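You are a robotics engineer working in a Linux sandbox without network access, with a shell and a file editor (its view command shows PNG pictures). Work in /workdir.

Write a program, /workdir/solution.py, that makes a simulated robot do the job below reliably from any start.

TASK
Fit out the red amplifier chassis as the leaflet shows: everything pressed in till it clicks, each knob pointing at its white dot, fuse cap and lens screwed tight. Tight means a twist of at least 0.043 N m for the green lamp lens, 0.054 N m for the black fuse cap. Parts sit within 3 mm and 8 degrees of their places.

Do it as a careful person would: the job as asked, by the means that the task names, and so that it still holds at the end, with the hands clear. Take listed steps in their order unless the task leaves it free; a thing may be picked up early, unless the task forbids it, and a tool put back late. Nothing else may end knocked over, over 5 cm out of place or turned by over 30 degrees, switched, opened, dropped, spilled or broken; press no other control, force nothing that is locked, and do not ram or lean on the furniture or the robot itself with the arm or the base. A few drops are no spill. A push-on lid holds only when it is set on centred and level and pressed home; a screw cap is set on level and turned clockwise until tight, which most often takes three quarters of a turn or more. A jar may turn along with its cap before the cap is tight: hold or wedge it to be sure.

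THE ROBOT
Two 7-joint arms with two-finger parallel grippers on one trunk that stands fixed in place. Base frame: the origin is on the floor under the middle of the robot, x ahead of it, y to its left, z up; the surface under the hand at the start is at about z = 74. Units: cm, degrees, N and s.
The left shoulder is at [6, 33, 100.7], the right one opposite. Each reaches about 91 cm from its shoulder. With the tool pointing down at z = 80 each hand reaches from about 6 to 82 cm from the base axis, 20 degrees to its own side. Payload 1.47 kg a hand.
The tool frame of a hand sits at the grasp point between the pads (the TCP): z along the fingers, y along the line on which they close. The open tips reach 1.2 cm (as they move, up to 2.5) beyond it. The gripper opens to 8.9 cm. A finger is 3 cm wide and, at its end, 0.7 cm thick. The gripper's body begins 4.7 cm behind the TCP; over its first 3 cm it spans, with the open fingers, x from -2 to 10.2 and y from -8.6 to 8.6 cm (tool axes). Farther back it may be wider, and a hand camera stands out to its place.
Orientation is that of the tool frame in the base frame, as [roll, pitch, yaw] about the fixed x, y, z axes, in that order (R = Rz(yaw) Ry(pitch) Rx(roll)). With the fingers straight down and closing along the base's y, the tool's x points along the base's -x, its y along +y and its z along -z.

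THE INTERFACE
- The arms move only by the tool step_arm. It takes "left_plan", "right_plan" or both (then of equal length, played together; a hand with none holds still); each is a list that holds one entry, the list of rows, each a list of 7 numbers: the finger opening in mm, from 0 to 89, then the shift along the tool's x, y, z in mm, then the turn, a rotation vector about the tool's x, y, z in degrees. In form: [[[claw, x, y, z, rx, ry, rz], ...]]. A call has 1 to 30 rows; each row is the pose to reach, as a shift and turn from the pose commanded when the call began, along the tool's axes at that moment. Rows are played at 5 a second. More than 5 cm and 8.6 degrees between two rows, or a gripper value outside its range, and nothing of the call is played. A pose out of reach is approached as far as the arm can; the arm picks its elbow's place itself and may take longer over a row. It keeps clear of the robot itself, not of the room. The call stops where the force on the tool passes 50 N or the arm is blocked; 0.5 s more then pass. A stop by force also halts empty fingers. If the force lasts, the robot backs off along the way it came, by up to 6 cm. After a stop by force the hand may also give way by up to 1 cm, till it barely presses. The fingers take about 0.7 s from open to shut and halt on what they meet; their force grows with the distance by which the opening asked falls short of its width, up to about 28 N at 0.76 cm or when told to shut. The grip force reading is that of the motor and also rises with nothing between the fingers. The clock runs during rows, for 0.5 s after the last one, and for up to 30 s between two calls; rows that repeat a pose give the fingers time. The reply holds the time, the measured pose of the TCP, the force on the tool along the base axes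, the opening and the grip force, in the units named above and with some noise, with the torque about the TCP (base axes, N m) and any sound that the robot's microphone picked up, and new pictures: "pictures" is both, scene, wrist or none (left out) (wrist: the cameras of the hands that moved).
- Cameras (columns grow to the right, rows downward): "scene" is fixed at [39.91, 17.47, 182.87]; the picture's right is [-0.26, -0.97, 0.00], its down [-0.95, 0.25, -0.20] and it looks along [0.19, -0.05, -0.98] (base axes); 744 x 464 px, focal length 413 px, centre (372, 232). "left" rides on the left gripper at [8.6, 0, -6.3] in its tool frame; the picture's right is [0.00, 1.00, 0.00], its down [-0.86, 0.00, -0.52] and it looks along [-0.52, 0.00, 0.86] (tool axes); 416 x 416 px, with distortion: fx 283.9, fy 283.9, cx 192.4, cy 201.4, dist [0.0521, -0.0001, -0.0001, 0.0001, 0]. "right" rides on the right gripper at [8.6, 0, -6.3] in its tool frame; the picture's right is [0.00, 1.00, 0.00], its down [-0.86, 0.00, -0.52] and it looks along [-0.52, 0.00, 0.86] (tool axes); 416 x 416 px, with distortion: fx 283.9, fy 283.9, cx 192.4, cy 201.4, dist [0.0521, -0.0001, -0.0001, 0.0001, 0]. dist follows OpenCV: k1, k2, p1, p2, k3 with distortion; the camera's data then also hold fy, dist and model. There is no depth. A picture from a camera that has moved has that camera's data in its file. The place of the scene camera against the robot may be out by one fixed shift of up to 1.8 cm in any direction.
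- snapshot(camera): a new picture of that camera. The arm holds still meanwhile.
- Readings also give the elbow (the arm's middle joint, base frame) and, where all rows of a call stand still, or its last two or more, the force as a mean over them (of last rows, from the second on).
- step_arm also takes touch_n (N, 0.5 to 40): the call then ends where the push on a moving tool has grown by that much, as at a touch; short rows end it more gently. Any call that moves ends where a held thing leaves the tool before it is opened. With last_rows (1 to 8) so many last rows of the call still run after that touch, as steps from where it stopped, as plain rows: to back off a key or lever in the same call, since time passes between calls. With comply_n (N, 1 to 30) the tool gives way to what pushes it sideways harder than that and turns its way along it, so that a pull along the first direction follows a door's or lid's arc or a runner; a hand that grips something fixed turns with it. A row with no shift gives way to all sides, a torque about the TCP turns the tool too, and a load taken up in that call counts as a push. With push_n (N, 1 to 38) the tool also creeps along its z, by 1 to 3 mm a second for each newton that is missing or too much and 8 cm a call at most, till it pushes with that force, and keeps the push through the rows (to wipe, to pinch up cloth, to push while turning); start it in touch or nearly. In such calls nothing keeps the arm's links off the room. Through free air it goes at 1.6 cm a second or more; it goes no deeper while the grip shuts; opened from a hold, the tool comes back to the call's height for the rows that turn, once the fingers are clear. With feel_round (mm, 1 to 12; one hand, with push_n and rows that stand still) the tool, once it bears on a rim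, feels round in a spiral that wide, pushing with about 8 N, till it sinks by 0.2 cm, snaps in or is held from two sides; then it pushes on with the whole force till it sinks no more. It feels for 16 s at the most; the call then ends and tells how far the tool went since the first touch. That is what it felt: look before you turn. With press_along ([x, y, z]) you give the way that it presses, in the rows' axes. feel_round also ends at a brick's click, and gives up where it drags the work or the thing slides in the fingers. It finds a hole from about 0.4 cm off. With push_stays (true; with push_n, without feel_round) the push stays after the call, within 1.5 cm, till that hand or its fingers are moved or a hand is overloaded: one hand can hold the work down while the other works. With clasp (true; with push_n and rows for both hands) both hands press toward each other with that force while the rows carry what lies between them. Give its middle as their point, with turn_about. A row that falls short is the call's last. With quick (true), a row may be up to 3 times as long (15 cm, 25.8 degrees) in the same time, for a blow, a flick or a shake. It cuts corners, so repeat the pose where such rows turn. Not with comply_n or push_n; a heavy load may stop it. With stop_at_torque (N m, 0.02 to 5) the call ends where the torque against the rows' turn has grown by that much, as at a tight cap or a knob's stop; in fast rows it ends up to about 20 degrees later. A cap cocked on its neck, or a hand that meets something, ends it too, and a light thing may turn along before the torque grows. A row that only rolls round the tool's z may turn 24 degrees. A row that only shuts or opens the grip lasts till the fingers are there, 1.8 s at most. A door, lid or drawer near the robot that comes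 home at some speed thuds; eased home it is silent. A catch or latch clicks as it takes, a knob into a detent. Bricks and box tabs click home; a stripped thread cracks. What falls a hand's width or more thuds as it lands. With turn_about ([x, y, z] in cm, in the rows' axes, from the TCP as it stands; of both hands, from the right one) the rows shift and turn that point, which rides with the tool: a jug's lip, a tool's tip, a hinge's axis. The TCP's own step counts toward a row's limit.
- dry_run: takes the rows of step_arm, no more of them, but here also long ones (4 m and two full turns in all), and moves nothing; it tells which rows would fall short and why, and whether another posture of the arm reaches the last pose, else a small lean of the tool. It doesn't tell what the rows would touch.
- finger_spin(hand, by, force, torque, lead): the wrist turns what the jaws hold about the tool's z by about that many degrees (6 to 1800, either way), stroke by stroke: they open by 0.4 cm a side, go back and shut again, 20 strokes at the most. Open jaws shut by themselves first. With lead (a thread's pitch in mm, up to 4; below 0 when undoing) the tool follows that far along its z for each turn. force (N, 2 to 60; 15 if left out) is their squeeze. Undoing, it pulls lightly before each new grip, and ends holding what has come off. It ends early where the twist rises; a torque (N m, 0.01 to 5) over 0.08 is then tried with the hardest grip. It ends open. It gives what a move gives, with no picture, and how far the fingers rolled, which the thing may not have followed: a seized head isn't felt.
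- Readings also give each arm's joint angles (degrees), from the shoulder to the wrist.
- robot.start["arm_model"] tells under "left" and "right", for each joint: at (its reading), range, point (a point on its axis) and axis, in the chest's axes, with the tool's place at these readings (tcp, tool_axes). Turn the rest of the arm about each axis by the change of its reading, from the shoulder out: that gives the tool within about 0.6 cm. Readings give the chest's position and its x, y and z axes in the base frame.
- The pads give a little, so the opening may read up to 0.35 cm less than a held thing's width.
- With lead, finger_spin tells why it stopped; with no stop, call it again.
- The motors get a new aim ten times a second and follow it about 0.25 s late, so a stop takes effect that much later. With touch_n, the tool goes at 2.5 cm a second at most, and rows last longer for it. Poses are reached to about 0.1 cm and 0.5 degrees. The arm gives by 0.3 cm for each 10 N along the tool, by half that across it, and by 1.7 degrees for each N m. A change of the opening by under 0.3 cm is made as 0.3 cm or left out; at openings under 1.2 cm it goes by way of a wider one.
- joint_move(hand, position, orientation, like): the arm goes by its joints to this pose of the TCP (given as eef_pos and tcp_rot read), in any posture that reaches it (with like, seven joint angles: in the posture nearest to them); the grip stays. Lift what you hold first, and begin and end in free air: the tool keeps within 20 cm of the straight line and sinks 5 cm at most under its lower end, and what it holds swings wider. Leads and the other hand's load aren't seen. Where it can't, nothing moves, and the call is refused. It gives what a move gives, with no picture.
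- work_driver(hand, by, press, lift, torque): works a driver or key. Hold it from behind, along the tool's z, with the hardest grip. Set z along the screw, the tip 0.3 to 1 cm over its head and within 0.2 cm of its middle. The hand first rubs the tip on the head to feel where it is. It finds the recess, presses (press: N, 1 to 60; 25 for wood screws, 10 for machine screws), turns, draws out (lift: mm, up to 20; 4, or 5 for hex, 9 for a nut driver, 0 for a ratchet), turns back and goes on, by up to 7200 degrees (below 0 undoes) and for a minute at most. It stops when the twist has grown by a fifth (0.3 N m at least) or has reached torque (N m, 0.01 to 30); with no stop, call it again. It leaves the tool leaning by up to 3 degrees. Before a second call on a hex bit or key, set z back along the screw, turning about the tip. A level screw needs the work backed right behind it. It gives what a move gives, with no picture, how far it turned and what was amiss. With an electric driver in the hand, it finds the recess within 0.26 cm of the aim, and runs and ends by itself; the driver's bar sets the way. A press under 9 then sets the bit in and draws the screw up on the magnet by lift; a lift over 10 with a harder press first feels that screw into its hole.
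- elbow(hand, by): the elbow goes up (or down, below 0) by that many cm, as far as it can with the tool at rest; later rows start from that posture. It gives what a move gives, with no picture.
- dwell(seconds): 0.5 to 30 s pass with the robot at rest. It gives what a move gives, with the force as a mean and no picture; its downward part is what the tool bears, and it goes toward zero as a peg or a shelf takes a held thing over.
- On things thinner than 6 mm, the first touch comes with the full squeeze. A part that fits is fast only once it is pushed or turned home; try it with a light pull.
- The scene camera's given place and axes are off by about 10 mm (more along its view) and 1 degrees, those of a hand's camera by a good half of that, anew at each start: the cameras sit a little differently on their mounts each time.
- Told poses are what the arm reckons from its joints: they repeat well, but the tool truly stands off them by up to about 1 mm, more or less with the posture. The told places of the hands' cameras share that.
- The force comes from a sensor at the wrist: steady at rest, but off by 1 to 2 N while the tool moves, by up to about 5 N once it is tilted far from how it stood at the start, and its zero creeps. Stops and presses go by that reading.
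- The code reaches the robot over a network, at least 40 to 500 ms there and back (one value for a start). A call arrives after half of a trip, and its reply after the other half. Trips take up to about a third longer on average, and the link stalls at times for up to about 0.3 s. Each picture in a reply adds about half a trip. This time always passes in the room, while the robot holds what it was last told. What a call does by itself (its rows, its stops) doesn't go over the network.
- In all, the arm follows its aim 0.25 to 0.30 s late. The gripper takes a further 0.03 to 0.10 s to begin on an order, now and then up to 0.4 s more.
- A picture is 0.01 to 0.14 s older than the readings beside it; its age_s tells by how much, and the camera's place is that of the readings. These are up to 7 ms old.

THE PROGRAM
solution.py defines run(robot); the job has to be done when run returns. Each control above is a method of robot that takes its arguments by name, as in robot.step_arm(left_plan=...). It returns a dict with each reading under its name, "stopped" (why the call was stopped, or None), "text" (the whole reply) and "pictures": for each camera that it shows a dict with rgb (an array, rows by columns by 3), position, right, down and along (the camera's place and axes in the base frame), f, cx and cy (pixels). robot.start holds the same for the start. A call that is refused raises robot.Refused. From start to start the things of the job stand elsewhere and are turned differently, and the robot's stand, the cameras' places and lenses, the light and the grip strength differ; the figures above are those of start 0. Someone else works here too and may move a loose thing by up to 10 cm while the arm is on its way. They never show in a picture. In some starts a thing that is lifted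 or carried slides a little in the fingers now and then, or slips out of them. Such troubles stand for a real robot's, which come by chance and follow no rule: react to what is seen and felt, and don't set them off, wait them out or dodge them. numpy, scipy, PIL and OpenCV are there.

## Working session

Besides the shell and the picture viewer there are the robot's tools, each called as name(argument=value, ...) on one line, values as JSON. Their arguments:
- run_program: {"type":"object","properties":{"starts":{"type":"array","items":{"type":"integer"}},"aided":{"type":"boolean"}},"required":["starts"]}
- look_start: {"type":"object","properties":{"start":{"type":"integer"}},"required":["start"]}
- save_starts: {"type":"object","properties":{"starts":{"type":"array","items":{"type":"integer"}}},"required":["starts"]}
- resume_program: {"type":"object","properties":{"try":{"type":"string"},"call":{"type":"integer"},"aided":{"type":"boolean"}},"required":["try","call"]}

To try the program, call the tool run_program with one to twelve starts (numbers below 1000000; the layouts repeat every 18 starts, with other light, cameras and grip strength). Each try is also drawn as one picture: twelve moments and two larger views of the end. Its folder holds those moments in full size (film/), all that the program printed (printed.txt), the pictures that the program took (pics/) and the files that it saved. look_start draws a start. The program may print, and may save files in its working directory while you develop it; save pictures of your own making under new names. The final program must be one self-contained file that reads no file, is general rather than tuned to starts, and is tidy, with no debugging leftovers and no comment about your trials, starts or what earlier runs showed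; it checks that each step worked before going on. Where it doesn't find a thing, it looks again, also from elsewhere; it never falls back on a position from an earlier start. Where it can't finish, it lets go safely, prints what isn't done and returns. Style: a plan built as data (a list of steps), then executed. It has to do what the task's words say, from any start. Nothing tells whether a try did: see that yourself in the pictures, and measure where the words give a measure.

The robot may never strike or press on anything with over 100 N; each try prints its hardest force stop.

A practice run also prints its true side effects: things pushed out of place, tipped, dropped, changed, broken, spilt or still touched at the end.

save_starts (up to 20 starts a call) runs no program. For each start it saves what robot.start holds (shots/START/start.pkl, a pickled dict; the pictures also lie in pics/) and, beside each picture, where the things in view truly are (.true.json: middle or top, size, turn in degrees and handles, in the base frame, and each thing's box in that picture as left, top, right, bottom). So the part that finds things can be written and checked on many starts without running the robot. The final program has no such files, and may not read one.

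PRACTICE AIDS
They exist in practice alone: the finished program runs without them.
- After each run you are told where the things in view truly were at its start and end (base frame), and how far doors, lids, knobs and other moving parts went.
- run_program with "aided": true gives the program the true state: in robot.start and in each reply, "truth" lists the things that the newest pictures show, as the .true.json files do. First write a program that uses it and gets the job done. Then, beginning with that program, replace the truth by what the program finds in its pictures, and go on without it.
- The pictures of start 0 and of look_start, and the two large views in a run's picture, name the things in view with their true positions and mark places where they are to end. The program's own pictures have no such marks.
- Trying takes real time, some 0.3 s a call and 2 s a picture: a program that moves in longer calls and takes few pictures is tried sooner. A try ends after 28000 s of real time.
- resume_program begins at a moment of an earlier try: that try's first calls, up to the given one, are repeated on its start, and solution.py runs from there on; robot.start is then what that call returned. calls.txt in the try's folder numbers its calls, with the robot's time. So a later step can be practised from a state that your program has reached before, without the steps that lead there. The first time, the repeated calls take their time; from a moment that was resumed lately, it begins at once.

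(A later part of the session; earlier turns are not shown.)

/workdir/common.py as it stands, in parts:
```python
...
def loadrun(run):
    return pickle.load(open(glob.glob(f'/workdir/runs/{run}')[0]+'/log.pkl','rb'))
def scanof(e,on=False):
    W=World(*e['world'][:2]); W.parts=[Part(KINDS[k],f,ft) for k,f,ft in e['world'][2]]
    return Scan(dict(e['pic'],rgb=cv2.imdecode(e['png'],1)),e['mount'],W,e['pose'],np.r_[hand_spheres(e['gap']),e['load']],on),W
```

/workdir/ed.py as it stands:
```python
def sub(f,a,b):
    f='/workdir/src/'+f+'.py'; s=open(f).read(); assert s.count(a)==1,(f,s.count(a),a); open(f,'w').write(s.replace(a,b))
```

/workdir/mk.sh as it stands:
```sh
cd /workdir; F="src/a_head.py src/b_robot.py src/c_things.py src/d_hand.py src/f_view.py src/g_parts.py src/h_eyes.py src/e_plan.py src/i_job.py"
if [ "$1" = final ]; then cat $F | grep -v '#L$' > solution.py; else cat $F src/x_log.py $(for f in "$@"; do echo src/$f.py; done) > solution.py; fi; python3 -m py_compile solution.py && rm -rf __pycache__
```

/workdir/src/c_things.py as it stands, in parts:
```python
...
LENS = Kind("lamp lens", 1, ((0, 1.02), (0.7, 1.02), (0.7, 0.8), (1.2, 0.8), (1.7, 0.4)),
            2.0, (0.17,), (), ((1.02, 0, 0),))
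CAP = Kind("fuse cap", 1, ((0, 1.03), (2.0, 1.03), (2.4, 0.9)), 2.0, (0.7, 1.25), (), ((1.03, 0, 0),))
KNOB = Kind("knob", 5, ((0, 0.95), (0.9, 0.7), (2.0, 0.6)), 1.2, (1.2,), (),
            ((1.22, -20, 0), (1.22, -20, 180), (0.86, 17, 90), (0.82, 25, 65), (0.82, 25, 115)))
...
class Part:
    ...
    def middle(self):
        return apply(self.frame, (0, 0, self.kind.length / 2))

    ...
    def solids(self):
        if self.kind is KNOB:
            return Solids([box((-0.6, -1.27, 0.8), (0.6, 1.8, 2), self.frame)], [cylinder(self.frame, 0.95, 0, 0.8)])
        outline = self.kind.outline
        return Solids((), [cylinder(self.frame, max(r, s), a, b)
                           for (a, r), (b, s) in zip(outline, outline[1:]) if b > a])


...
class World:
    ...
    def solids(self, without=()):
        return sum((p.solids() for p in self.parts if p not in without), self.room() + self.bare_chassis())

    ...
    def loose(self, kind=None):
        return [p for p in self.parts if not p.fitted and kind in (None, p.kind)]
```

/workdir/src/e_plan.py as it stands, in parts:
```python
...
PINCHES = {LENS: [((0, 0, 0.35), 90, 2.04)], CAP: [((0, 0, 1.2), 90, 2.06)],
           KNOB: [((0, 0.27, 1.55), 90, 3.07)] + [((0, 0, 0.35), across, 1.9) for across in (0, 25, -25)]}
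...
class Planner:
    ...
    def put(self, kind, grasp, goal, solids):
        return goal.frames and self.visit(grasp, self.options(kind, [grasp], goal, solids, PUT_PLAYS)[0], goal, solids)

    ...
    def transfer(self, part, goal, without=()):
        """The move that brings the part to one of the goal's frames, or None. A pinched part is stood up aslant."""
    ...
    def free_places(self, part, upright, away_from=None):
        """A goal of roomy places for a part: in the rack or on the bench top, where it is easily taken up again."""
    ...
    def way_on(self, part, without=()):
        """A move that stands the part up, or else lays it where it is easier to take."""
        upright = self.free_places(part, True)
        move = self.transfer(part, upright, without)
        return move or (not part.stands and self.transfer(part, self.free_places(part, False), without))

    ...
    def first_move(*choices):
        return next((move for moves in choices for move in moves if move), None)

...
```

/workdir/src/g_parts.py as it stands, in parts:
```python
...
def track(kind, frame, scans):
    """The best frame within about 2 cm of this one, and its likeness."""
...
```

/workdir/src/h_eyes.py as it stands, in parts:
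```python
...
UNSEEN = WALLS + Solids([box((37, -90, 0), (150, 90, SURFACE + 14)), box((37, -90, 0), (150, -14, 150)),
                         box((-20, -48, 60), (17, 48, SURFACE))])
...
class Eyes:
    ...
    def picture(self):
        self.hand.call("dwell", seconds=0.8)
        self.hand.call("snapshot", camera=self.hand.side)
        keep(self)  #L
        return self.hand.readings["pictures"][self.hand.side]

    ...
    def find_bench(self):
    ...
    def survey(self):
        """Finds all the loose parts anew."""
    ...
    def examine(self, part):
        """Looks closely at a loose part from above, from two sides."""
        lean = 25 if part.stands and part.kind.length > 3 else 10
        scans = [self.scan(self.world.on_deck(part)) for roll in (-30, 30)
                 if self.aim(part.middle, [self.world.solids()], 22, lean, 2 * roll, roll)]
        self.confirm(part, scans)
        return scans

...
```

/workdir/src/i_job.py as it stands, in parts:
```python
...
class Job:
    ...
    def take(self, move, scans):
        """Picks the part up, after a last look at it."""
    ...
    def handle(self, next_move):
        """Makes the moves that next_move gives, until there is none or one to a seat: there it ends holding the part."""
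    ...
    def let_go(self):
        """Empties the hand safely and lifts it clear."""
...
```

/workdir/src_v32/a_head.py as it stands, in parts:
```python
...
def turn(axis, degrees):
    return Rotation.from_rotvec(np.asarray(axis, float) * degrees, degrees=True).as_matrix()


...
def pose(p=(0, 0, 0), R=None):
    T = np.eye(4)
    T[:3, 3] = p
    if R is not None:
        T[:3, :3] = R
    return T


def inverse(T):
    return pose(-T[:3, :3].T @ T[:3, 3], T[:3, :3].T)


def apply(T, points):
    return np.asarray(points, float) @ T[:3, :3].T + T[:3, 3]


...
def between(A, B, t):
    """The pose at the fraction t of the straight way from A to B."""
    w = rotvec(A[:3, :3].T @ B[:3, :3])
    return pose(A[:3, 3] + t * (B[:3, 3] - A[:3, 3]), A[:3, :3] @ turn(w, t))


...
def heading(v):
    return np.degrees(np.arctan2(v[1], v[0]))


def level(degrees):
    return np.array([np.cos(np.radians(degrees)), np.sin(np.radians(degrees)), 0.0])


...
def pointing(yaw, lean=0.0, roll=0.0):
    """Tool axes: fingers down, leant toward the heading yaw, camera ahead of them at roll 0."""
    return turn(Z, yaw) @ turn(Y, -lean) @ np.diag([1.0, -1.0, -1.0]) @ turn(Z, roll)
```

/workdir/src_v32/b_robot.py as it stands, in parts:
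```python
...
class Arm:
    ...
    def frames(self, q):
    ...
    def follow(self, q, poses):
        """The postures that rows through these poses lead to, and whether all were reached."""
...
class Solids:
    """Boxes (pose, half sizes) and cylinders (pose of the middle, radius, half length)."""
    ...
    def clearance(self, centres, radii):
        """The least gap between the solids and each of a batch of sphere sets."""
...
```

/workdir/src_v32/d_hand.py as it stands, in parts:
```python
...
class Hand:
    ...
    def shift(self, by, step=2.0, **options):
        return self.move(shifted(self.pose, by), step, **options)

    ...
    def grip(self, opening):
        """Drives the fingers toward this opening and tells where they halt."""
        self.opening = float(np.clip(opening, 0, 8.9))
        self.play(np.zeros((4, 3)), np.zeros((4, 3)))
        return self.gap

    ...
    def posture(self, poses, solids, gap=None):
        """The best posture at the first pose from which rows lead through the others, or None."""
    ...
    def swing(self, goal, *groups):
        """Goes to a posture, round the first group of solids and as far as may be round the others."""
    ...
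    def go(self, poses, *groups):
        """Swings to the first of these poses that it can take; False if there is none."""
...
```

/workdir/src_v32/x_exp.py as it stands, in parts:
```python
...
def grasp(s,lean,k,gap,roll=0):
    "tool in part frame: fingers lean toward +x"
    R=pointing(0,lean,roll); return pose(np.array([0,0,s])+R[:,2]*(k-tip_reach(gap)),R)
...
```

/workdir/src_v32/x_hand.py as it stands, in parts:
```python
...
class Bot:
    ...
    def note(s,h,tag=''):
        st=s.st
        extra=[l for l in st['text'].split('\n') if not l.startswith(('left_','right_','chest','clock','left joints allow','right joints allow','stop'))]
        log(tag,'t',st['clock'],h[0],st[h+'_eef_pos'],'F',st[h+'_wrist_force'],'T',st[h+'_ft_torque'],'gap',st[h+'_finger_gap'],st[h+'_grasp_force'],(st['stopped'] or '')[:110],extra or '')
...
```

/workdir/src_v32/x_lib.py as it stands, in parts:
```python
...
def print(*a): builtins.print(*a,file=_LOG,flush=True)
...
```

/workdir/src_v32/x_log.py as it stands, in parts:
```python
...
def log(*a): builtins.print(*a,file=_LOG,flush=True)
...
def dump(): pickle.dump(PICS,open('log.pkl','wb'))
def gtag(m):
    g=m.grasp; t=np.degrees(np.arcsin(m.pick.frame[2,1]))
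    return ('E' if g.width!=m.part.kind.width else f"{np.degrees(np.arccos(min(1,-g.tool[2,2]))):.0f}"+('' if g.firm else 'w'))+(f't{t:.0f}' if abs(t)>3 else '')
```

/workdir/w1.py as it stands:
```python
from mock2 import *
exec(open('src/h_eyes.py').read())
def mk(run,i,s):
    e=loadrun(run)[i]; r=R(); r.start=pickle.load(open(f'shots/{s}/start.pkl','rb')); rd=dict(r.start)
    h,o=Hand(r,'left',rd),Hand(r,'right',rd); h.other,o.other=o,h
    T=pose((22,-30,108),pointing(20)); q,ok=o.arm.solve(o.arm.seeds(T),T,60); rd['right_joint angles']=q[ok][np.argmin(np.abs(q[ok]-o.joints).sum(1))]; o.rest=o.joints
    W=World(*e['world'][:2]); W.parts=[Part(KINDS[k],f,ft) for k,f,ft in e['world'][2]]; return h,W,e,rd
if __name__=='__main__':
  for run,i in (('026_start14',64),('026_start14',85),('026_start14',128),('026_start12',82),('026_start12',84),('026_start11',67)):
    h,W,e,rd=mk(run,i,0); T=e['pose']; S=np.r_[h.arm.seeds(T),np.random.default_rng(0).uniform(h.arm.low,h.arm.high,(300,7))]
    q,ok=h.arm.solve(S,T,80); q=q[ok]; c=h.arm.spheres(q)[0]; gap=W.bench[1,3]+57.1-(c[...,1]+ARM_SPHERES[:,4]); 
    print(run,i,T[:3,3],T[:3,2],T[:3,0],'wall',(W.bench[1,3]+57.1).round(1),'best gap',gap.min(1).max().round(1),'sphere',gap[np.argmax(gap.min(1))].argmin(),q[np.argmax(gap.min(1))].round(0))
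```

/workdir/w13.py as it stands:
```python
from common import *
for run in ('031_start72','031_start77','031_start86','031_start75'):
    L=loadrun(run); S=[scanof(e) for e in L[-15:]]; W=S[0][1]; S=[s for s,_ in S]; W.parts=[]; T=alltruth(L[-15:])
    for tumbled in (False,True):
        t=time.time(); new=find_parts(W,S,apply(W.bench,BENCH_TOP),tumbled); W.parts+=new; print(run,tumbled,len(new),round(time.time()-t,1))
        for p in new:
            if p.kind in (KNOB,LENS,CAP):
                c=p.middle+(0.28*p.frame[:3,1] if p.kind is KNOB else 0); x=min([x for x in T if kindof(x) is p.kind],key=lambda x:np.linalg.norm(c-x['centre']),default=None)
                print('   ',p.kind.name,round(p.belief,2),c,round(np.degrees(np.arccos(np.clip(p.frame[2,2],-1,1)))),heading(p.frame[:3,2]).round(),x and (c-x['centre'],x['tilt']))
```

```bash
cd /workdir && python3 - <<'E'
from ed import sub
sub('g_parts','''    keyed = (keyed * seen).sum(0) > (0.7 if paint == "cream" else 0.4) * seen.sum(0) + 0.1
''','''    keyed = (keyed * seen).sum(0) > {"cream": 0.7, "green": 0.1}.get(paint, 0.4) * seen.sum(0) + 0.1
''')
E
python3 w13.py | grep "lens"; cat > src/e13.py <<'E'

def run(robot):
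    job = Job(robot)
    try:
        hand, eyes = job.hand, job.eyes
        hand.grip(8.9); spare = hand.other; spare.go([pose((22, -30, 108), pointing(20))], UNSEEN); spare.rest = spare.joints
        hand.rest = hand.posture([pose((36, 30, 110), pointing(0))], Solids())
        W = job.world = eyes.find_bench(); PL = job.planner = Planner(hand, W); eyes.survey()
        rng = np.random.default_rng(int(abs(robot.start['left_eef_pos'][0]) * 1000))
        for part in W.loose(LENS) + W.loose(CAP) + W.loose(KNOB)[:3]:
            try:
                scans = eyes.examine(part)
                goal = PL.free_places(part, True)
                keepers = [k for k, f in enumerate(goal.frames) if apply(inverse(W.bench), f[:3, 3])[0] > -4.6]
                goal.frames, goal.prices = [goal.frames[k] for k in keepers], goal.prices[keepers]
                move = PL.transfer(part, goal)
                if not move: continue
                job.take(move, scans); put = move.put
                hand.swing(put.q, W.solids())
                a = rng.uniform(0, 360); tilt = rng.uniform(45, 60); h = rng.uniform(2, 3.5)
                best = None
                for a in a + np.arange(0, 360, 30):
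                    frame = pose(put.frame[:3, 3] + h * Z, turn(level(a), tilt) @ put.frame[:3, :3]); T = frame @ job.grasp.tool
                    way, fine = hand.arm.follow(hand.joints, [between(hand.pose, T, t) for t in np.linspace(0, 1, 8)])
                    if fine[0] and hand.clearance(way[0], W.solids(), 4.0).min() > 0.8: best = T; break
                if best is not None: hand.move(best, 1.0)
                hand.grip(put.gap + 1); hand.shift(6 * Z, 1.5)
                part.frame = put.frame; W.parts.append(part); job.part, hand.load = None, np.zeros((0, 4))
                log('DROP', part.kind.name, round(h, 1), round(tilt), best is not None, part.middle)
            except job.mishaps as m:
                log('TROUBLE', m); job.let_go()
        hand.grip(8.9)
        def righting():
            parts = [p for p in W.loose() if p.kind in PINCHES and not p.stands]
            return PL.first_move(map(PL.way_on, parts), map(PL.make_room, parts))
        for n in range(3):
            log('SURVEY', len(PICS)); eyes.survey()
            log('STATE', len(W.parts), [(p.kind.name[-4:], round(np.degrees(np.arccos(np.clip(p.frame[2, 2], -1, 1)))), p.middle[:2].round(1).tolist()) for p in W.loose() if p.kind in PINCHES])
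            try:
                job.handle(righting)
                for p in W.loose():
                    if p.kind in PINCHES and p in W.left and p.stands: eyes.examine(p)
                log('END', [(p.kind.name[-4:], p.stands) for p in W.loose() if p.kind in PINCHES])
                break
            except job.mishaps as m:
                log('TROUBLE', m); note(job.hand, 'then'); eyes.picture(); log('     ', f'#{len(PICS) - 1}'); job.let_go()
    finally:
        dump()
E
sh mk.sh e13
```

```text
    lamp lens 1.04 [62.37 25.16 74.88] 135 65.0 None
    lamp lens 0.98 [ 55.17 -13.11  74.91] 0 0.0 None
    lamp lens 0.95 [55.88 -9.1  74.81] 135 -87.0 None
    lamp lens 0.99 [56.97 48.08 75.11] 90 -11.0 None
```

run_program(starts=[73,76,78,80,81,83], aided=true)

```text
start 73: the program ran to its end; ended at 802 s after 524 calls; force stops 0; side effects: none; picture: runs/033_start73/film.png
truly, at the start (base frame, cm): red amplifier chassis middle [72.0, 21.9, 79.5], turned 88.0 degrees; white cartridge fuse middle [52.5, -3.0, 75.6], turned -90.0 degrees; small preamp valve middle [52.5, 48.6, 75.0], turned 93.0 degrees; silver shielding can middle [47.6, 48.6, 75.3], turned 37.0 degrees; small preamp valve middle [56.2, 35.9, 75.0], turned 77.0 degrees; silver shielding can middle [50.2, 42.5, 75.3], turned -179.0 degrees; small preamp valve middle [42.7, 44.4, 75.0], turned -145.0 degrees; silver shielding can middle [45.2, 33.3, 75.3], turned 10.0 degrees; black-based output valve middle [52.5, 22.0, 78.8], turned -90.0 degrees; black-based output valve middle [52.5, 15.4, 78.8], turned -90.0 degrees; tan-based rectifier valve middle [64.3, -11.5, 75.8], turned -111.0 degrees; blue filter capacitor middle [45.2, -14.5, 75.7], turned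 75.0 degrees; cream pointer knob middle [45.6, 26.6, 75.0], turned -74.0 degrees; cream pointer knob middle [46.0, 21.1, 75.0], turned -23.0 degrees; cream pointer knob middle [43.2, 15.5, 75.0], turned -84.0 degrees; cream pointer knob middle [46.8, 10.6, 75.0], turned -64.0 degrees
truly, at the end (base frame, cm): red amplifier chassis middle [72.0, 21.9, 79.5], turned 88.0 degrees; small preamp valve middle [52.5, 48.6, 75.0], turned 93.0 degrees; silver shielding can middle [47.6, 48.6, 75.3], turned 37.0 degrees; small preamp valve middle [56.2, 35.9, 75.0], turned 77.0 degrees; silver shielding can middle [50.2, 42.5, 75.3], turned -179.0 degrees; small preamp valve middle [42.7, 44.4, 75.0], turned -145.0 degrees; silver shielding can middle [45.2, 33.3, 75.3], turned 10.0 degrees; black-based output valve middle [52.5, 22.0, 78.8], turned -90.0 degrees; black-based output valve middle [52.5, 15.4, 78.8], turned -90.0 degrees; tan-based rectifier valve middle [45.1, 5.4, 75.8], turned -112.0 degrees; blue filter capacitor middle [45.2, -14.5, 75.7], turned 75.0 degrees; cream pointer knob middle [45.6, 26.6, 75.0], turned -74.0 degrees; cream pointer knob middle [44.9, -4.6, 75.0], turned 78.0 degrees; cream pointer knob middle [60.7, 39.3, 75.0], turned -151.0 degrees; cream pointer knob middle [46.8, 10.6, 75.0], turned -64.0 degrees; cream pointer knob middle [45.8, 20.6, 75.0], turned -117.0 degrees

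start 76: the program ran to its end; ended at 878 s after 552 calls; force stops 0; side effects: none; picture: runs/033_start76/film.png
truly, at the start (base frame, cm): red amplifier chassis middle [77.8, 13.5, 79.5], turned -90.0 degrees; white cartridge fuse middle [62.5, -8.0, 75.6], turned -90.0 degrees; small preamp valve middle [71.2, 38.7, 75.0], turned -160.0 degrees; silver shielding can middle [56.9, 23.0, 75.3], turned 171.0 degrees; small preamp valve middle [52.3, 28.6, 75.0], turned 85.0 degrees; silver shielding can middle [64.5, 40.2, 75.3], turned 42.0 degrees; small preamp valve middle [57.3, 46.6, 75.0], turned 145.0 degrees; silver shielding can middle [56.0, 38.2, 75.3], turned -150.0 degrees; black-based output valve middle [62.5, 17.0, 78.8], turned -90.0 degrees; black-based output valve middle [62.5, 10.4, 78.8], turned -90.0 degrees; tan-based rectifier valve middle [57.7, -10.3, 75.8], turned 8.0 degrees; blue filter capacitor middle [69.5, -15.9, 75.7], turned -78.0 degrees; cream pointer knob middle [58.3, 32.0, 75.0], turned -167.0 degrees; cream pointer knob middle [55.5, 16.7, 75.0], turned -99.0 degrees; cream pointer knob middle [54.3, 12.4, 75.0], turned -72.0 degrees; cream pointer knob middle [52.7, 5.7, 75.0], turned 168.0 degrees
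truly, at the end (base frame, cm): red amplifier chassis middle [77.8, 13.5, 79.5], turned -90.0 degrees; small preamp valve middle [71.2, 38.7, 75.0], turned -160.0 degrees; silver shielding can middle [56.9, 23.0, 75.3], turned 171.0 degrees; small preamp valve middle [52.3, 28.6, 75.0], turned 85.0 degrees; silver shielding can middle [64.5, 40.2, 75.3], turned 42.0 degrees; small preamp valve middle [57.3, 46.6, 75.0], turned 145.0 degrees; silver shielding can middle [56.0, 38.2, 75.3], turned -150.0 degrees; black-based output valve middle [62.5, 17.0, 78.8], turned -90.0 degrees; black-based output valve middle [62.5, 10.4, 78.8], turned -90.0 degrees; tan-based rectifier valve middle [57.7, -10.3, 75.8], turned 8.0 degrees; blue filter capacitor middle [69.5, -15.9, 75.7], turned -78.0 degrees; cream pointer knob middle [58.3, 32.0, 75.0], turned -167.0 degrees; cream pointer knob middle [58.2, 15.3, 75.0], turned -138.0 degrees; cream pointer knob middle [54.3, 12.4, 75.0], turned -72.0 degrees; cream pointer knob middle [71.7, 42.5, 75.0], turned -79.0 degrees; cream pointer knob middle [57.6, 3.2, 75.0], turned -152.0 degrees

start 78: the program ran to its end; ended at 663 s after 395 calls; force stops 0; side effects: none; picture: runs/033_start78/film.png
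truly, at the start (base frame, cm): red amplifier chassis middle [78.1, 12.4, 79.5], turned -87.0 degrees; white cartridge fuse middle [62.5, -8.0, 75.6], turned -90.0 degrees; small preamp valve middle [69.9, 39.7, 75.0], turned 66.0 degrees; silver shielding can middle [63.8, 38.8, 75.3], turned 19.0 degrees; small preamp valve middle [53.1, 34.7, 75.0], turned -24.0 degrees; silver shielding can middle [59.1, 42.5, 75.3], turned -15.0 degrees; small preamp valve middle [62.5, 23.1, 77.7], turned -90.0 degrees; silver shielding can middle [55.1, 40.5, 75.3], turned -156.0 degrees; black-based output valve middle [62.5, 17.0, 78.8], turned -90.0 degrees; black-based output valve middle [62.5, 10.4, 78.8], turned -90.0 degrees; tan-based rectifier valve middle [62.5, 3.8, 79.7], turned -90.0 degrees; blue filter capacitor middle [60.1, -14.1, 75.7], turned 85.0 degrees; cream pointer knob middle [54.0, 20.8, 75.0], turned -77.0 degrees; cream pointer knob middle [52.5, 16.0, 75.0], turned 2.0 degrees; cream pointer knob middle [55.6, 1.7, 75.0], turned -59.0 degrees; cream pointer knob middle [54.3, 9.0, 75.0], turned -92.0 degrees
truly, at the end (base frame, cm): red amplifier chassis middle [78.1, 12.4, 79.5], turned -87.0 degrees; white cartridge fuse middle [62.5, -8.0, 75.6], turned -90.0 degrees; small preamp valve middle [69.9, 39.7, 75.0], turned 66.0 degrees; silver shielding can middle [63.8, 38.8, 75.3], turned 19.0 degrees; small preamp valve middle [53.1, 34.7, 75.0], turned -24.0 degrees; silver shielding can middle [59.1, 42.5, 75.3], turned -15.0 degrees; small preamp valve middle [62.5, 23.1, 77.7], turned -90.0 degrees; silver shielding can middle [55.1, 40.5, 75.3], turned -156.0 degrees; black-based output valve middle [62.5, 17.0, 78.8], turned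 -90.0 degrees; black-based output valve middle [62.5, 10.4, 78.8], turned -90.0 degrees; tan-based rectifier valve middle [62.5, 3.8, 79.7], turned -90.0 degrees; blue filter capacitor middle [60.1, -14.1, 75.7], turned 85.0 degrees; cream pointer knob middle [64.3, 42.7, 75.0], turned -80.0 degrees; cream pointer knob middle [52.5, 16.0, 75.0], turned 2.0 degrees; cream pointer knob middle [57.7, 31.0, 75.0], turned 0.0 degrees; cream pointer knob middle [53.9, 8.5, 75.0], turned -110.0 degrees

start 80: the program ran to its end; ended at 884 s after 574 calls; force stops 0; side effects: none; picture: runs/033_start80/film.png
truly, at the start (base frame, cm): red amplifier chassis middle [78.6, 20.8, 79.5], turned -80.0 degrees; white cartridge fuse middle [57.5, 2.0, 75.6], turned -90.0 degrees; small preamp valve middle [48.9, 26.8, 75.0], turned -42.0 degrees; silver shielding can middle [58.0, 53.2, 75.3], turned 113.0 degrees; small preamp valve middle [52.7, 46.6, 75.0], turned 94.0 degrees; silver shielding can middle [72.0, 48.1, 75.3], turned 0.0 degrees; small preamp valve middle [51.8, 53.4, 75.0], turned -1.0 degrees; silver shielding can middle [49.3, 36.4, 77.1], turned -113.0 degrees; black-based output valve middle [57.5, 27.0, 78.8], turned -90.0 degrees; black-based output valve middle [57.5, 20.4, 78.8], turned -90.0 degrees; tan-based rectifier valve middle [57.5, 13.8, 79.7], turned -90.0 degrees; blue filter capacitor middle [59.2, -2.7, 75.7], turned -106.0 degrees; cream pointer knob middle [51.1, 41.5, 75.0], turned 91.0 degrees; cream pointer knob middle [53.0, 26.6, 75.0], turned -7.0 degrees; cream pointer knob middle [51.1, 20.9, 75.0], turned -85.0 degrees; cream pointer knob middle [51.0, 16.3, 75.0], turned -43.0 degrees
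truly, at the end (base frame, cm): red amplifier chassis middle [78.6, 20.8, 79.5], turned -80.0 degrees; small preamp valve middle [48.9, 26.8, 75.0], turned -42.0 degrees; silver shielding can middle [58.0, 53.2, 75.3], turned 113.0 degrees; small preamp valve middle [52.7, 46.6, 75.0], turned 94.0 degrees; silver shielding can middle [72.0, 48.1, 75.3], turned 0.0 degrees; small preamp valve middle [51.8, 53.4, 75.0], turned -1.0 degrees; silver shielding can middle [49.3, 36.4, 77.1], turned -113.0 degrees; black-based output valve middle [57.5, 27.0, 78.8], turned -90.0 degrees; black-based output valve middle [57.5, 20.4, 78.8], turned -90.0 degrees; tan-based rectifier valve middle [57.5, 13.8, 79.7], turned -90.0 degrees; blue filter capacitor middle [59.2, -2.7, 75.7], turned -106.0 degrees; cream pointer knob middle [51.1, 41.5, 75.0], turned 91.0 degrees; cream pointer knob middle [53.0, 26.6, 75.0], turned -7.0 degrees; cream pointer knob middle [51.1, 20.9, 75.0], turned -85.0 degrees; cream pointer knob middle [65.2, 4.4, 75.0], turned -116.0 degrees; cream pointer knob middle [51.2, 16.5, 75.0], turned -144.0 degrees

start 81: the program ran to its end; ended at 522 s after 296 calls; force stops 0; side effects: none; picture: runs/033_start81/film.png
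truly, at the start (base frame, cm): red amplifier chassis middle [83.6, 15.5, 79.5], turned -78.0 degrees; white cartridge fuse middle [62.5, -8.0, 75.6], turned -90.0 degrees; small preamp valve middle [57.8, 43.8, 75.0], turned 5.0 degrees; silver shielding can middle [50.5, 39.0, 75.3], turned 167.0 degrees; small preamp valve middle [58.6, 36.9, 75.0], turned 106.0 degrees; silver shielding can middle [53.3, 26.8, 77.1], turned -86.0 degrees; small preamp valve middle [64.9, 42.9, 75.0], turned -10.0 degrees; silver shielding can middle [52.6, 46.7, 75.3], turned 175.0 degrees; black-based output valve middle [62.5, 17.0, 78.8], turned -90.0 degrees; black-based output valve middle [62.5, 10.4, 78.8], turned -90.0 degrees; tan-based rectifier valve middle [65.7, -14.9, 75.8], turned 95.0 degrees; blue filter capacitor middle [62.5, -2.8, 78.1], turned -90.0 degrees; cream pointer knob middle [57.1, 21.7, 75.0], turned 81.0 degrees; cream pointer knob middle [53.7, 15.3, 75.0], turned 123.0 degrees; cream pointer knob middle [54.9, 11.1, 75.0], turned -96.0 degrees; cream pointer knob middle [54.9, 6.1, 75.0], turned -56.0 degrees
truly, at the end (base frame, cm): red amplifier chassis middle [83.6, 15.5, 79.5], turned -78.0 degrees; small preamp valve middle [57.8, 43.8, 75.0], turned 5.0 degrees; silver shielding can middle [50.5, 39.0, 75.3], turned 167.0 degrees; small preamp valve middle [58.6, 36.9, 75.0], turned 106.0 degrees; silver shielding can middle [53.3, 26.8, 77.1], turned -86.0 degrees; small preamp valve middle [64.9, 42.9, 75.0], turned -10.0 degrees; silver shielding can middle [52.6, 46.7, 75.3], turned 175.0 degrees; black-based output valve middle [62.5, 17.0, 78.8], turned -90.0 degrees; black-based output valve middle [62.5, 10.4, 78.8], turned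 -90.0 degrees; tan-based rectifier valve middle [65.7, -14.9, 75.8], turned 95.0 degrees; blue filter capacitor middle [62.5, -2.8, 78.1], turned -90.0 degrees; cream pointer knob middle [68.4, 23.1, 75.0], turned 17.0 degrees; cream pointer knob middle [53.7, 15.3, 75.0], turned 123.0 degrees; cream pointer knob middle [54.9, 11.1, 75.0], turned -96.0 degrees; cream pointer knob middle [68.8, 16.9, 75.0], turned -107.0 degrees; cream pointer knob middle [68.7, 12.4, 75.0], turned -108.0 degrees

start 83: the program ran to its end; ended at 825 s after 467 calls; force stops 0; side effects: none; picture: runs/033_start83/film.png
truly, at the start (base frame, cm): red amplifier chassis middle [74.1, 7.9, 79.5], turned -101.0 degrees; white cartridge fuse middle [52.5, -8.0, 75.6], turned -90.0 degrees; small preamp valve middle [52.5, 33.5, 77.7], turned -90.0 degrees; silver shielding can middle [45.4, 30.3, 75.3], turned 44.0 degrees; small preamp valve middle [52.5, 28.3, 77.7], turned -90.0 degrees; silver shielding can middle [48.2, 44.4, 75.3], turned -146.0 degrees; small preamp valve middle [42.7, 44.9, 75.0], turned -133.0 degrees; silver shielding can middle [66.5, 43.6, 75.3], turned 9.0 degrees; black-based output valve middle [52.5, 17.0, 78.8], turned -90.0 degrees; black-based output valve middle [52.5, 10.4, 78.8], turned -90.0 degrees; tan-based rectifier valve middle [52.5, 3.8, 79.7], turned -90.0 degrees; blue filter capacitor middle [52.5, -2.8, 78.1], turned -90.0 degrees; cream pointer knob middle [44.3, 21.8, 75.0], turned -28.0 degrees; cream pointer knob middle [45.0, 15.1, 75.0], turned -107.0 degrees; cream pointer knob middle [46.1, 10.9, 75.0], turned -85.0 degrees; cream pointer knob middle [46.3, 4.0, 75.0], turned 115.0 degrees
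truly, at the end (base frame, cm): red amplifier chassis middle [74.1, 7.9, 79.5], turned -101.0 degrees; small preamp valve middle [52.5, 33.5, 77.7], turned -90.0 degrees; silver shielding can middle [45.4, 30.3, 75.3], turned 44.0 degrees; small preamp valve middle [52.5, 28.3, 77.7], turned -90.0 degrees; silver shielding can middle [48.2, 44.4, 75.3], turned -146.0 degrees; small preamp valve middle [42.7, 44.9, 75.0], turned -133.0 degrees; silver shielding can middle [66.5, 43.6, 75.3], turned 9.0 degrees; black-based output valve middle [52.5, 17.0, 78.8], turned -90.0 degrees; black-based output valve middle [52.5, 10.4, 78.8], turned -90.0 degrees; tan-based rectifier valve middle [52.5, 3.8, 79.7], turned -90.0 degrees; blue filter capacitor middle [52.5, -2.8, 78.1], turned -90.0 degrees; cream pointer knob middle [44.3, 21.8, 75.0], turned -28.0 degrees; cream pointer knob middle [61.8, 36.5, 75.0], turned -87.0 degrees; cream pointer knob middle [45.2, -7.2, 75.0], turned -135.0 degrees; cream pointer knob middle [46.3, 4.0, 75.0], turned 115.0 degrees; cream pointer knob middle [57.2, 43.7, 75.0], turned -62.0 degrees
```

```bash
cd /workdir; for d in runs/033*; do echo "### $d"; grep -n "TROUBLE" $d/log.txt | head -3; sed -n '/^SURVEY/,$p' $d/log.txt | grep -v "held\|last look\|ends shield" | sed -e 's/ t [0-9.]* \[.*gap/ gap/' -e 's/the force on the tool.*//' | cut -c1-230; grep "ends fuse" $d/log.txt | head -1; done
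```

```text
### runs/033_start73
SURVEY 45
   found 15 weakest [('rectifier valve', 0.99, '#59 err [0.12 0.01 0.04]'), ('lamp lens', 0.97, '#59 err ')]
   found 15 weakest [('lamp lens', 0.96, '#73 err '), ('rectifier valve', 0.94, '#73 err [0.12 0.01 0.04]')]
   found 3 weakest [('knob', 0.99, '#73 err [ 5.12 -2.82 -0.01]'), ('knob', 0.9, '#73 err [0.   0.05 0.02]')]
   ends fuse cap 0.4 #76
STATE 18 [(' cap', 0, [52.5, -11.1]), ('knob', 0, [45.4, 26.5]), ('knob', 0, [46.6, 10.5]), ('lens', 135, [60.2, 44.7]), ('knob', 110, [57.1, -4.2]), ('knob', 110, [62.0, -6.9]), ('knob', 180, [60.8, 39.1])]
  confirm 0.9 [ 0.1  -0.02] 7.4 #79 err 
== lamp lens [60.34 44.7  74.87] l Et11 -> bench [45.09  0.94 74.02] 
  confirm 0.96 [-0.1   0.04] 12.4 #80 err 
  grip short gap 1.96 21.8 
  touch [ 0.01  0.03 -0.18] gap 1.96 22.0 
  confirm 1.02 [0.   0.02] 0.6 #83 err [ 0.16 -0.02 -0.01]
== knob [57.08 -4.19 74.89] l E -> bench [45.11 -5.06 74.02] 
  confirm 1.03 [ 0.02 -0.02] 0.6 #84 err [ 0.17 -0.04 -0.01]
  grip short gap 3.08 25.5 
  touch [-0.   -0.07 -0.11] gap 3.08 25.5 
  confirm 1.17 [-0.06  0.06] 0.2 #87 err [0.06 0.07 0.04]
== rectifier valve [ 64.36 -11.43  75.84] l 45 -> bench [49.32  2.44 75.59] 
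  confirm 1.06 [-0.02  0.  ] 0.5 #88 err [0.04 0.07 0.04]
  grip short gap 3.76 24.6 
  touch [-0.   -0.01  0.04] gap 3.76 24.4 
  confirm 1.11 [ 0.04 -0.  ] 1.9 #91 err [ 5.17 -2.82 -0.01]
== knob [61.99 -6.94 74.89] l E -> bench [45.04 20.44 74.02] 
  confirm 1.09 [-0.02 -0.02] 0.6 #92 err [ 5.15 -2.84 -0.01]
  grip short gap 3.16 25.9 
  touch [ 0.03 -0.   -0.44] gap 3.16 25.4 
  confirm 1.1 [-0.02 -0.02] 0.0 #95 err 
  confirm 1.01 [0.1  0.34] 1.9 #97 err [ 0.03 -0.06  0.02]
  confirm 1.04 [0.52 0.28] 20.9 #99 err [-0.19 -0.51  0.02]
END [(' cap', np.True_), ('knob', np.True_), ('knob', np.True_), ('knob', np.False_), ('lens', np.True_), ('knob', np.True_), ('knob', np.True_)]
   ends fuse cap 0.4 #29
### runs/033_start76
53:TROUBLE the fuse cap is not where it was
65:TROUBLE the fuse cap is not where it was
77:TROUBLE the fuse cap is not where it was
SURVEY 46
   found 18 weakest [('fuse cap', 0.89, '#60 err '), ('preamp valve', 0.83, '#60 err [-0.04 -0.03  0.05]')]
   found 0 weakest []
    refused [-26.1 -45.2  75.6 134.8 128.4  30.6 -50.4] [-39. -71. 102. 152. 169.  17. -66.] 2
    no way [-26.1 -45.2  75.6 134.8 128.4  30.6 -50.4] [-39. -71. 102. 152. 169.  17. -66.] False
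   ends fuse cap -0.96 #66
STATE 18 [('knob', 0, [57.8, 15.5]), ('knob', 0, [58.1, 32.3]), ('knob', 0, [54.0, 12.3]), ('knob', 0, [57.4, 3.5]), ('knob', 0, [71.3, 42.4]), ('lens', 90, [56.2, 42.7]), (' cap', 180, [54.1, 9.2])]
  confirm 1.09 [ 0.   -0.02] 1.5 #68 err 
== lamp lens [56.16 42.69 75.07] l E -> bench [54.85 -1.01 74.05] 
  confirm 0.92 [0. 0.] 1.5 #69 err 
  grip short gap 1.96 25.0 
  touch [ 0.02  0.   -0.06] gap 1.96 26.0 
  confirm 0.62 [-0.24 -0.04] 40.7 #72 err 
TROUBLE the fuse cap is not where it was
  then gap 3.04 0.1 
      #73
SURVEY 74
   found 18 weakest [('shielding can', 0.9, '#88 err [-0.11  0.37  0.1 ]'), ('preamp valve', 0.82, '#88 err [-0.04 -0.03  0.05]')]
   found 0 weakest []
   ends fuse cap -0.95 #92
STATE 18 [('knob', 0, [57.8, 15.5]), ('knob', 0, [54.0, 12.3]), ('knob', 0, [58.1, 32.3]), ('knob', 0, [57.4, 3.5]), ('knob', 0, [71.3, 42.4]), ('lens', 90, [58.2, -3.5]), (' cap', 180, [54.1, 9.2])]
  confirm 0.62 [-0.22 -0.04] 19.1 #96 err 
TROUBLE the fuse cap is not where it was
  then gap 8.88 0.0 
      #97
SURVEY 98
   found 18 weakest [('fuse cap', 0.89, '#112 err '), ('preamp valve', 0.84, '#112 err [-0.04 -0.01  0.05]')]
   found 0 weakest []
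   ends fuse cap -0.97 #117
STATE 18 [('knob', 0, [57.8, 15.5]), ('knob', 0, [54.0, 12.3]), ('knob', 0, [58.1, 32.3]), ('knob', 0, [57.4, 3.5]), ('knob', 0, [71.3, 42.4]), ('lens', 90, [58.2, -3.5]), (' cap', 180, [54.1, 9.2])]
  confirm 0.6 [-0.36  0.12] 26.8 #119 err 
TROUBLE the fuse cap is not where it was
  then gap 8.88 0.1 
      #120
   ends fuse cap 0.4 #27
### runs/033_start78
SURVEY 47
   found 18 weakest [('knob', 0.97, '#61 err [-0.07  0.15  0.2 ]'), ('preamp valve', 0.82, '#61 err [-0.06  0.18  0.2 ]')]
   found 0 weakest []
   ends fuse cap 0.26 #64
STATE 18 [(' cap', 90, [57.9, 11.0]), ('knob', 0, [57.1, 24.8]), ('knob', 0, [52.4, 15.9]), ('lens', 0, [73.3, 40.2]), ('knob', 0, [53.6, 8.7]), ('knob', 0, [57.6, 30.8]), ('knob', 0, [64.0, 42.8])]
  confirm 1.04 [-0.04 -0.08] 1.0 #70 err 
== fuse cap [57.83 10.94 75.23] l Et8 -> bench [54.96  2.11 74.2 ] 
  confirm 0.97 [-0.    0.04] 1.0 #71 err 
  grip short gap 2.08 26.6 
  touch [-0.01 -0.04 -0.17] gap 2.08 26.2 
  confirm 0.82 [-0.44  0.02] 0.0 #74 err 
END [('knob', np.True_), ('knob', np.True_), ('lens', np.True_), ('knob', np.True_), ('knob', np.True_), ('knob', np.True_), (' cap', np.True_)]
   ends fuse cap 0.4 #29
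### runs/033_start80
68:TROUBLE the knob is not where it was
SURVEY 45
   found 17 weakest [('output valve', 0.98, '#59 err [ 0.06 -0.01  0.05]'), ('fuse cap', 0.9, '#59 err ')]
   found 17 weakest [('lamp lens', 0.99, '#73 err '), ('fuse cap', 0.9, '#73 err ')]
   found 1 weakest [('knob', 0.95, '#73 err [10.47  6.05  0.47]')]
   ends fuse cap 0.4 #79
STATE 18 [('knob', 0, [65.0, 4.5]), ('knob', 0, [53.0, 26.3]), ('knob', 0, [51.4, 41.6]), ('knob', 0, [50.8, 20.9]), ('lens', 135, [68.0, 52.5]), (' cap', 90, [67.9, 15.1]), ('knob', 73, [61.5, 47.5])]
  confirm 0.99 [0.   0.08] 5.9 #81 err 
== lamp lens [67.96 52.59 74.9 ] l Et-6 -> bench [50.04 -1.51 74.05] 
  confirm 0.97 [ 0.02 -0.04] 4.4 #82 err 
  grip short gap 2.03 24.5 
  touch [-0.01  0.02 -0.28] gap 1.96 22.5 
  confirm 1.14 [0.32 0.02] 1.0 #85 err 
== fuse cap [68.22 15.09 75.08] l E -> bench [51.05  3.84 75.08] 
  grip short gap 2.06 23.9 
  touch [-0.02  0.03 -0.05] gap 2.06 24.1 
  confirm 0.94 [0. 0.] 0.6 #89 err [10.47  6.05  0.47]
== knob [61.5  47.51 75.2 ] l Et49 -> bench [50.04 10.49 74.05] 
  confirm 0.96 [ 0.02 -0.04] 0.6 #90 err [10.49  6.01  0.47]
  grip short gap 1.89 25.0 
  touch [ 0.01 -0.03 -0.26] gap 1.89 24.4 
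  confirm 1.19 [0.08 0.08] 0.0 #93 err 
== fuse cap [50.12  4.57 75.08] l E -> bench [65.04 52.49 74.05] 
  confirm 1.11 [-0.02  0.  ] 0.0 #94 err 
  grip short gap 2.03 24.7 
  touch [ 0.01 -0.05 -0.23] gap 2.03 24.4 
  confirm 1.12 [0.06 0.12] 0.0 #97 err 
  confirm 0.17 [ 1.08 -0.22] 28.4 #99 err [ 0.4  -6.03  0.05]
TROUBLE the knob is not where it was
  then gap 3.04 0.0 
      #100
SURVEY 101
   found 18 weakest [('rectifier valve', 0.97, '#115 err [0.22 0.09 0.05]'), ('fuse cap', 0.84, '#115 err ')]
   found 0 weakest []
   ends fuse cap 0.09 #120
STATE 18 [('knob', 0, [65.0, 4.5]), ('knob', 0, [53.0, 26.3]), ('knob', 0, [51.1, 16.7]), ('knob', 0, [50.9, 20.9]), ('knob', 0, [51.4, 41.6]), ('lens', 0, [50.0, -1.5]), (' cap', 0, [64.6, 52.5])]
END [('knob', np.True_), ('knob', np.True_), ('knob', np.True_), ('knob', np.True_), ('knob', np.True_), ('lens', np.True_), (' cap', np.True_)]
   ends fuse cap 0.39 #28
### runs/033_start81
SURVEY 44
   found 18 weakest [('shielding can', 0.99, '#58 err [ 0.19 -0.03  0.15]'), ('lamp lens', 0.96, '#58 err ')]
   found 0 weakest []
   ends fuse cap 0.4 #60
STATE 18 [('knob', 0, [68.5, 17.1]), ('knob', 0, [68.4, 12.5]), (' cap', 0, [70.0, 6.6]), ('knob', 0, [68.4, 23.0]), ('knob', 0, [54.6, 11.1]), ('knob', 0, [53.8, 15.5]), ('lens', 0, [73.2, 41.6])]
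END [('knob', np.True_), ('knob', np.True_), (' cap', np.True_), ('knob', np.True_), ('knob', np.True_), ('knob', np.True_), ('lens', np.True_)]
   ends fuse cap 0.4 #28
### runs/033_start83
24:TROUBLE the knob slipped from the fingers
SURVEY 48
   found 17 weakest [('rectifier valve', 0.98, '#62 err [-0.03  0.27  0.06]'), ('shielding can', 0.85, '#62 err [-0.09  0.48  0.11]')]
   found 17 weakest [('rectifier valve', 1.01, '#76 err [-0.03  0.25  0.06]'), ('lamp lens', 1.0, '#76 err ')]
   found 1 weakest [('knob', 0.94, '#76 err [ 1.17 -2.95 -0.06]')]
   ends fuse cap 0.4 #79
STATE 18 [(' cap', 0, [59.9, 18.6]), ('knob', 0, [61.5, 36.5]), ('knob', 0, [44.2, 21.6]), ('knob', 0, [45.0, -6.9]), ('knob', 0, [46.5, 4.2]), ('lens', 0, [61.7, 24.4]), ('knob', 110, [62.7, 33.6])]
  confirm 1.09 [0.02 0.  ] 0.6 #84 err [ 1.19 -2.94 -0.06]
== knob [62.71 33.6  74.94] l E -> bench [71.39 36.62 75.28] 
  confirm 1.0 [0.   0.02] 1.2 #85 err [ 1.19 -2.93 -0.06]
  grip short gap 3.14 26.2 
  touch [ 0.05  0.01 -0.01] gap 3.14 25.7 
  confirm 1.1 [0.14 0.22] 1.2 #88 err [ 8.77  0.56 -0.06]
== knob [70.59 36.78 74.94] l E -> bench [56.95 42.55 74.06] 
  confirm 1.1 [ 0.   -0.02] 0.0 #89 err [ 8.77  0.54 -0.06]
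  grip short gap 3.2 26.8 
  touch [ 0.02  0.02 -0.16] gap 3.17 26.4 
  confirm 1.08 [-0.08  1.06] 17.2 #92 err [-4.69  7.25  0.06]
END [(' cap', np.True_), ('knob', np.True_), ('knob', np.True_), ('knob', np.True_), ('knob', np.True_), ('lens', np.True_), ('knob', np.True_)]
   ends fuse cap 0.38 #31
```

```bash
cd /workdir && python3 - <<'E'
from ed import sub
sub('g_parts','CAP: (("dark", 2.4, 0.95, 1),),','CAP: (("dark", 2.4, 0.95, 1), ("dark", 0, 1.0, -1), ("glass", 0, 0.68, -1)),')
sub('g_parts','else 0.4 - hollow','else 0.75 - hollow')
sub('g_parts','''0 if frame[2, 2] > 0.8 else 20''','''0 if abs(frame[2, 2]) > 0.8 else 20''')
sub('e_plan','LENS: 42,','LENS: 36,')
sub('e_plan','(0, 0.27, 1.55)','(0, 0.27, 1.5)')
E
cat > w17.py <<'E'
from common import *
L=loadrun('033_start76')
for ids in ((71,72),(95,96),(118,119)):
    S=[scanof(L[i])[0] for i in ids]; W=scanof(L[ids[0]])[1]; p=W.loose(CAP)[0]
    f,s=track(CAP,p.frame,S); print(round(s,2),f[:3,3],p.frame[:3,3])
for run,ids in (('033_start78',(69,70)),('033_start80',(84,85)),('033_start80',(92,93))):
    L=loadrun(run); S=[scanof(L[i])[0] for i in ids]; W=scanof(L[ids[0]])[1]; p=W.loose(CAP)[0]
    print(round(track(CAP,p.frame,S)[1],2),round(track(CAP,p.frame@pose(2.4*Z,turn(X,180)),S)[1],2))
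E
python3 w17.py; export OMP_NUM_THREADS=1; python3 mock3.py | grep -- "-90\|FAIL\|LOOP"; cat > w18.py <<'E'
from w1 import *
h,W,e,rd=mk('033_start73',99,1); PL=Planner(h,W)
p=[p for p in W.loose(KNOB) if not p.stands][0]; m=PL.way_on(p); print(m and gtag(m), apply(inverse(W.chassis),p.middle), heading(p.frame[:3,1]))
E
python3 w18.py
```

```text
0.5 [53.79  9.07 76.45] [54.05  9.15 76.45]
0.49 [53.81  9.05 76.45] [54.05  9.19 76.45]
0.48 [53.73  9.09 76.45] [54.05  9.17 76.45]
0.7 0.69
0.77 0.78
0.81 0.81
L0 knob (-90, 0) at [-9. 10.] yaw 6: [l  w3.07 0>70 bel][l  w3.07 10>76 bes][l  w1.2 0>0 ses] (2s)
L4 fuse cap (-90, 0) at [-9. -3.] yaw 11: [l  w2.06 0>90 bel][l  w2.06 10>60 bes][l  w2.0 15>15 ses] (2s)
L6 knob (25, 115) at [-4. 12.] yaw 120: !FAIL (1s)
L11 knob (-90, 0) at [-6. 17.] yaw -122: [l  w3.07 0>70 bel][l  w3.07 10>76 bes][l  w1.2 0>0 ses] (1s)
L2 fuse cap (-90, 0) at [-10.  -9.] yaw 72: [l  w2.06 10>80 bel][l  w2.06 10>60 bes][l  w2.0 22>22 ses] (3s)
L9 knob (25, 65) at [-3. 31.] yaw -89: !FAIL (2s)
L12 fuse cap (-90, 0) at [-8. -6.] yaw 58: [l  w2.06 80>10 bel][l  w2.06 20>50 bes][l  w2.0 8>8 ses] (3s)
L13 knob (-90, 0) at [ 8. 33.] yaw -15: [l  w3.07 10>80 bel][l  w3.07 10>76 bes][l  w1.2 8>8 ses] (2s)
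L17 fuse cap (-90, 0) at [-10.  -8.] yaw 57: [l  w2.06 0>90 bel][l  w2.06 20>50 bes][l  w2.0 8>8 ses] (3s)
None [16.84 11.77  1.  ] 118.125
```

```bash
cd /workdir && sh mk.sh && rm -rf src_v34 && cp -r src src_v34
```

```text
(no output)
```

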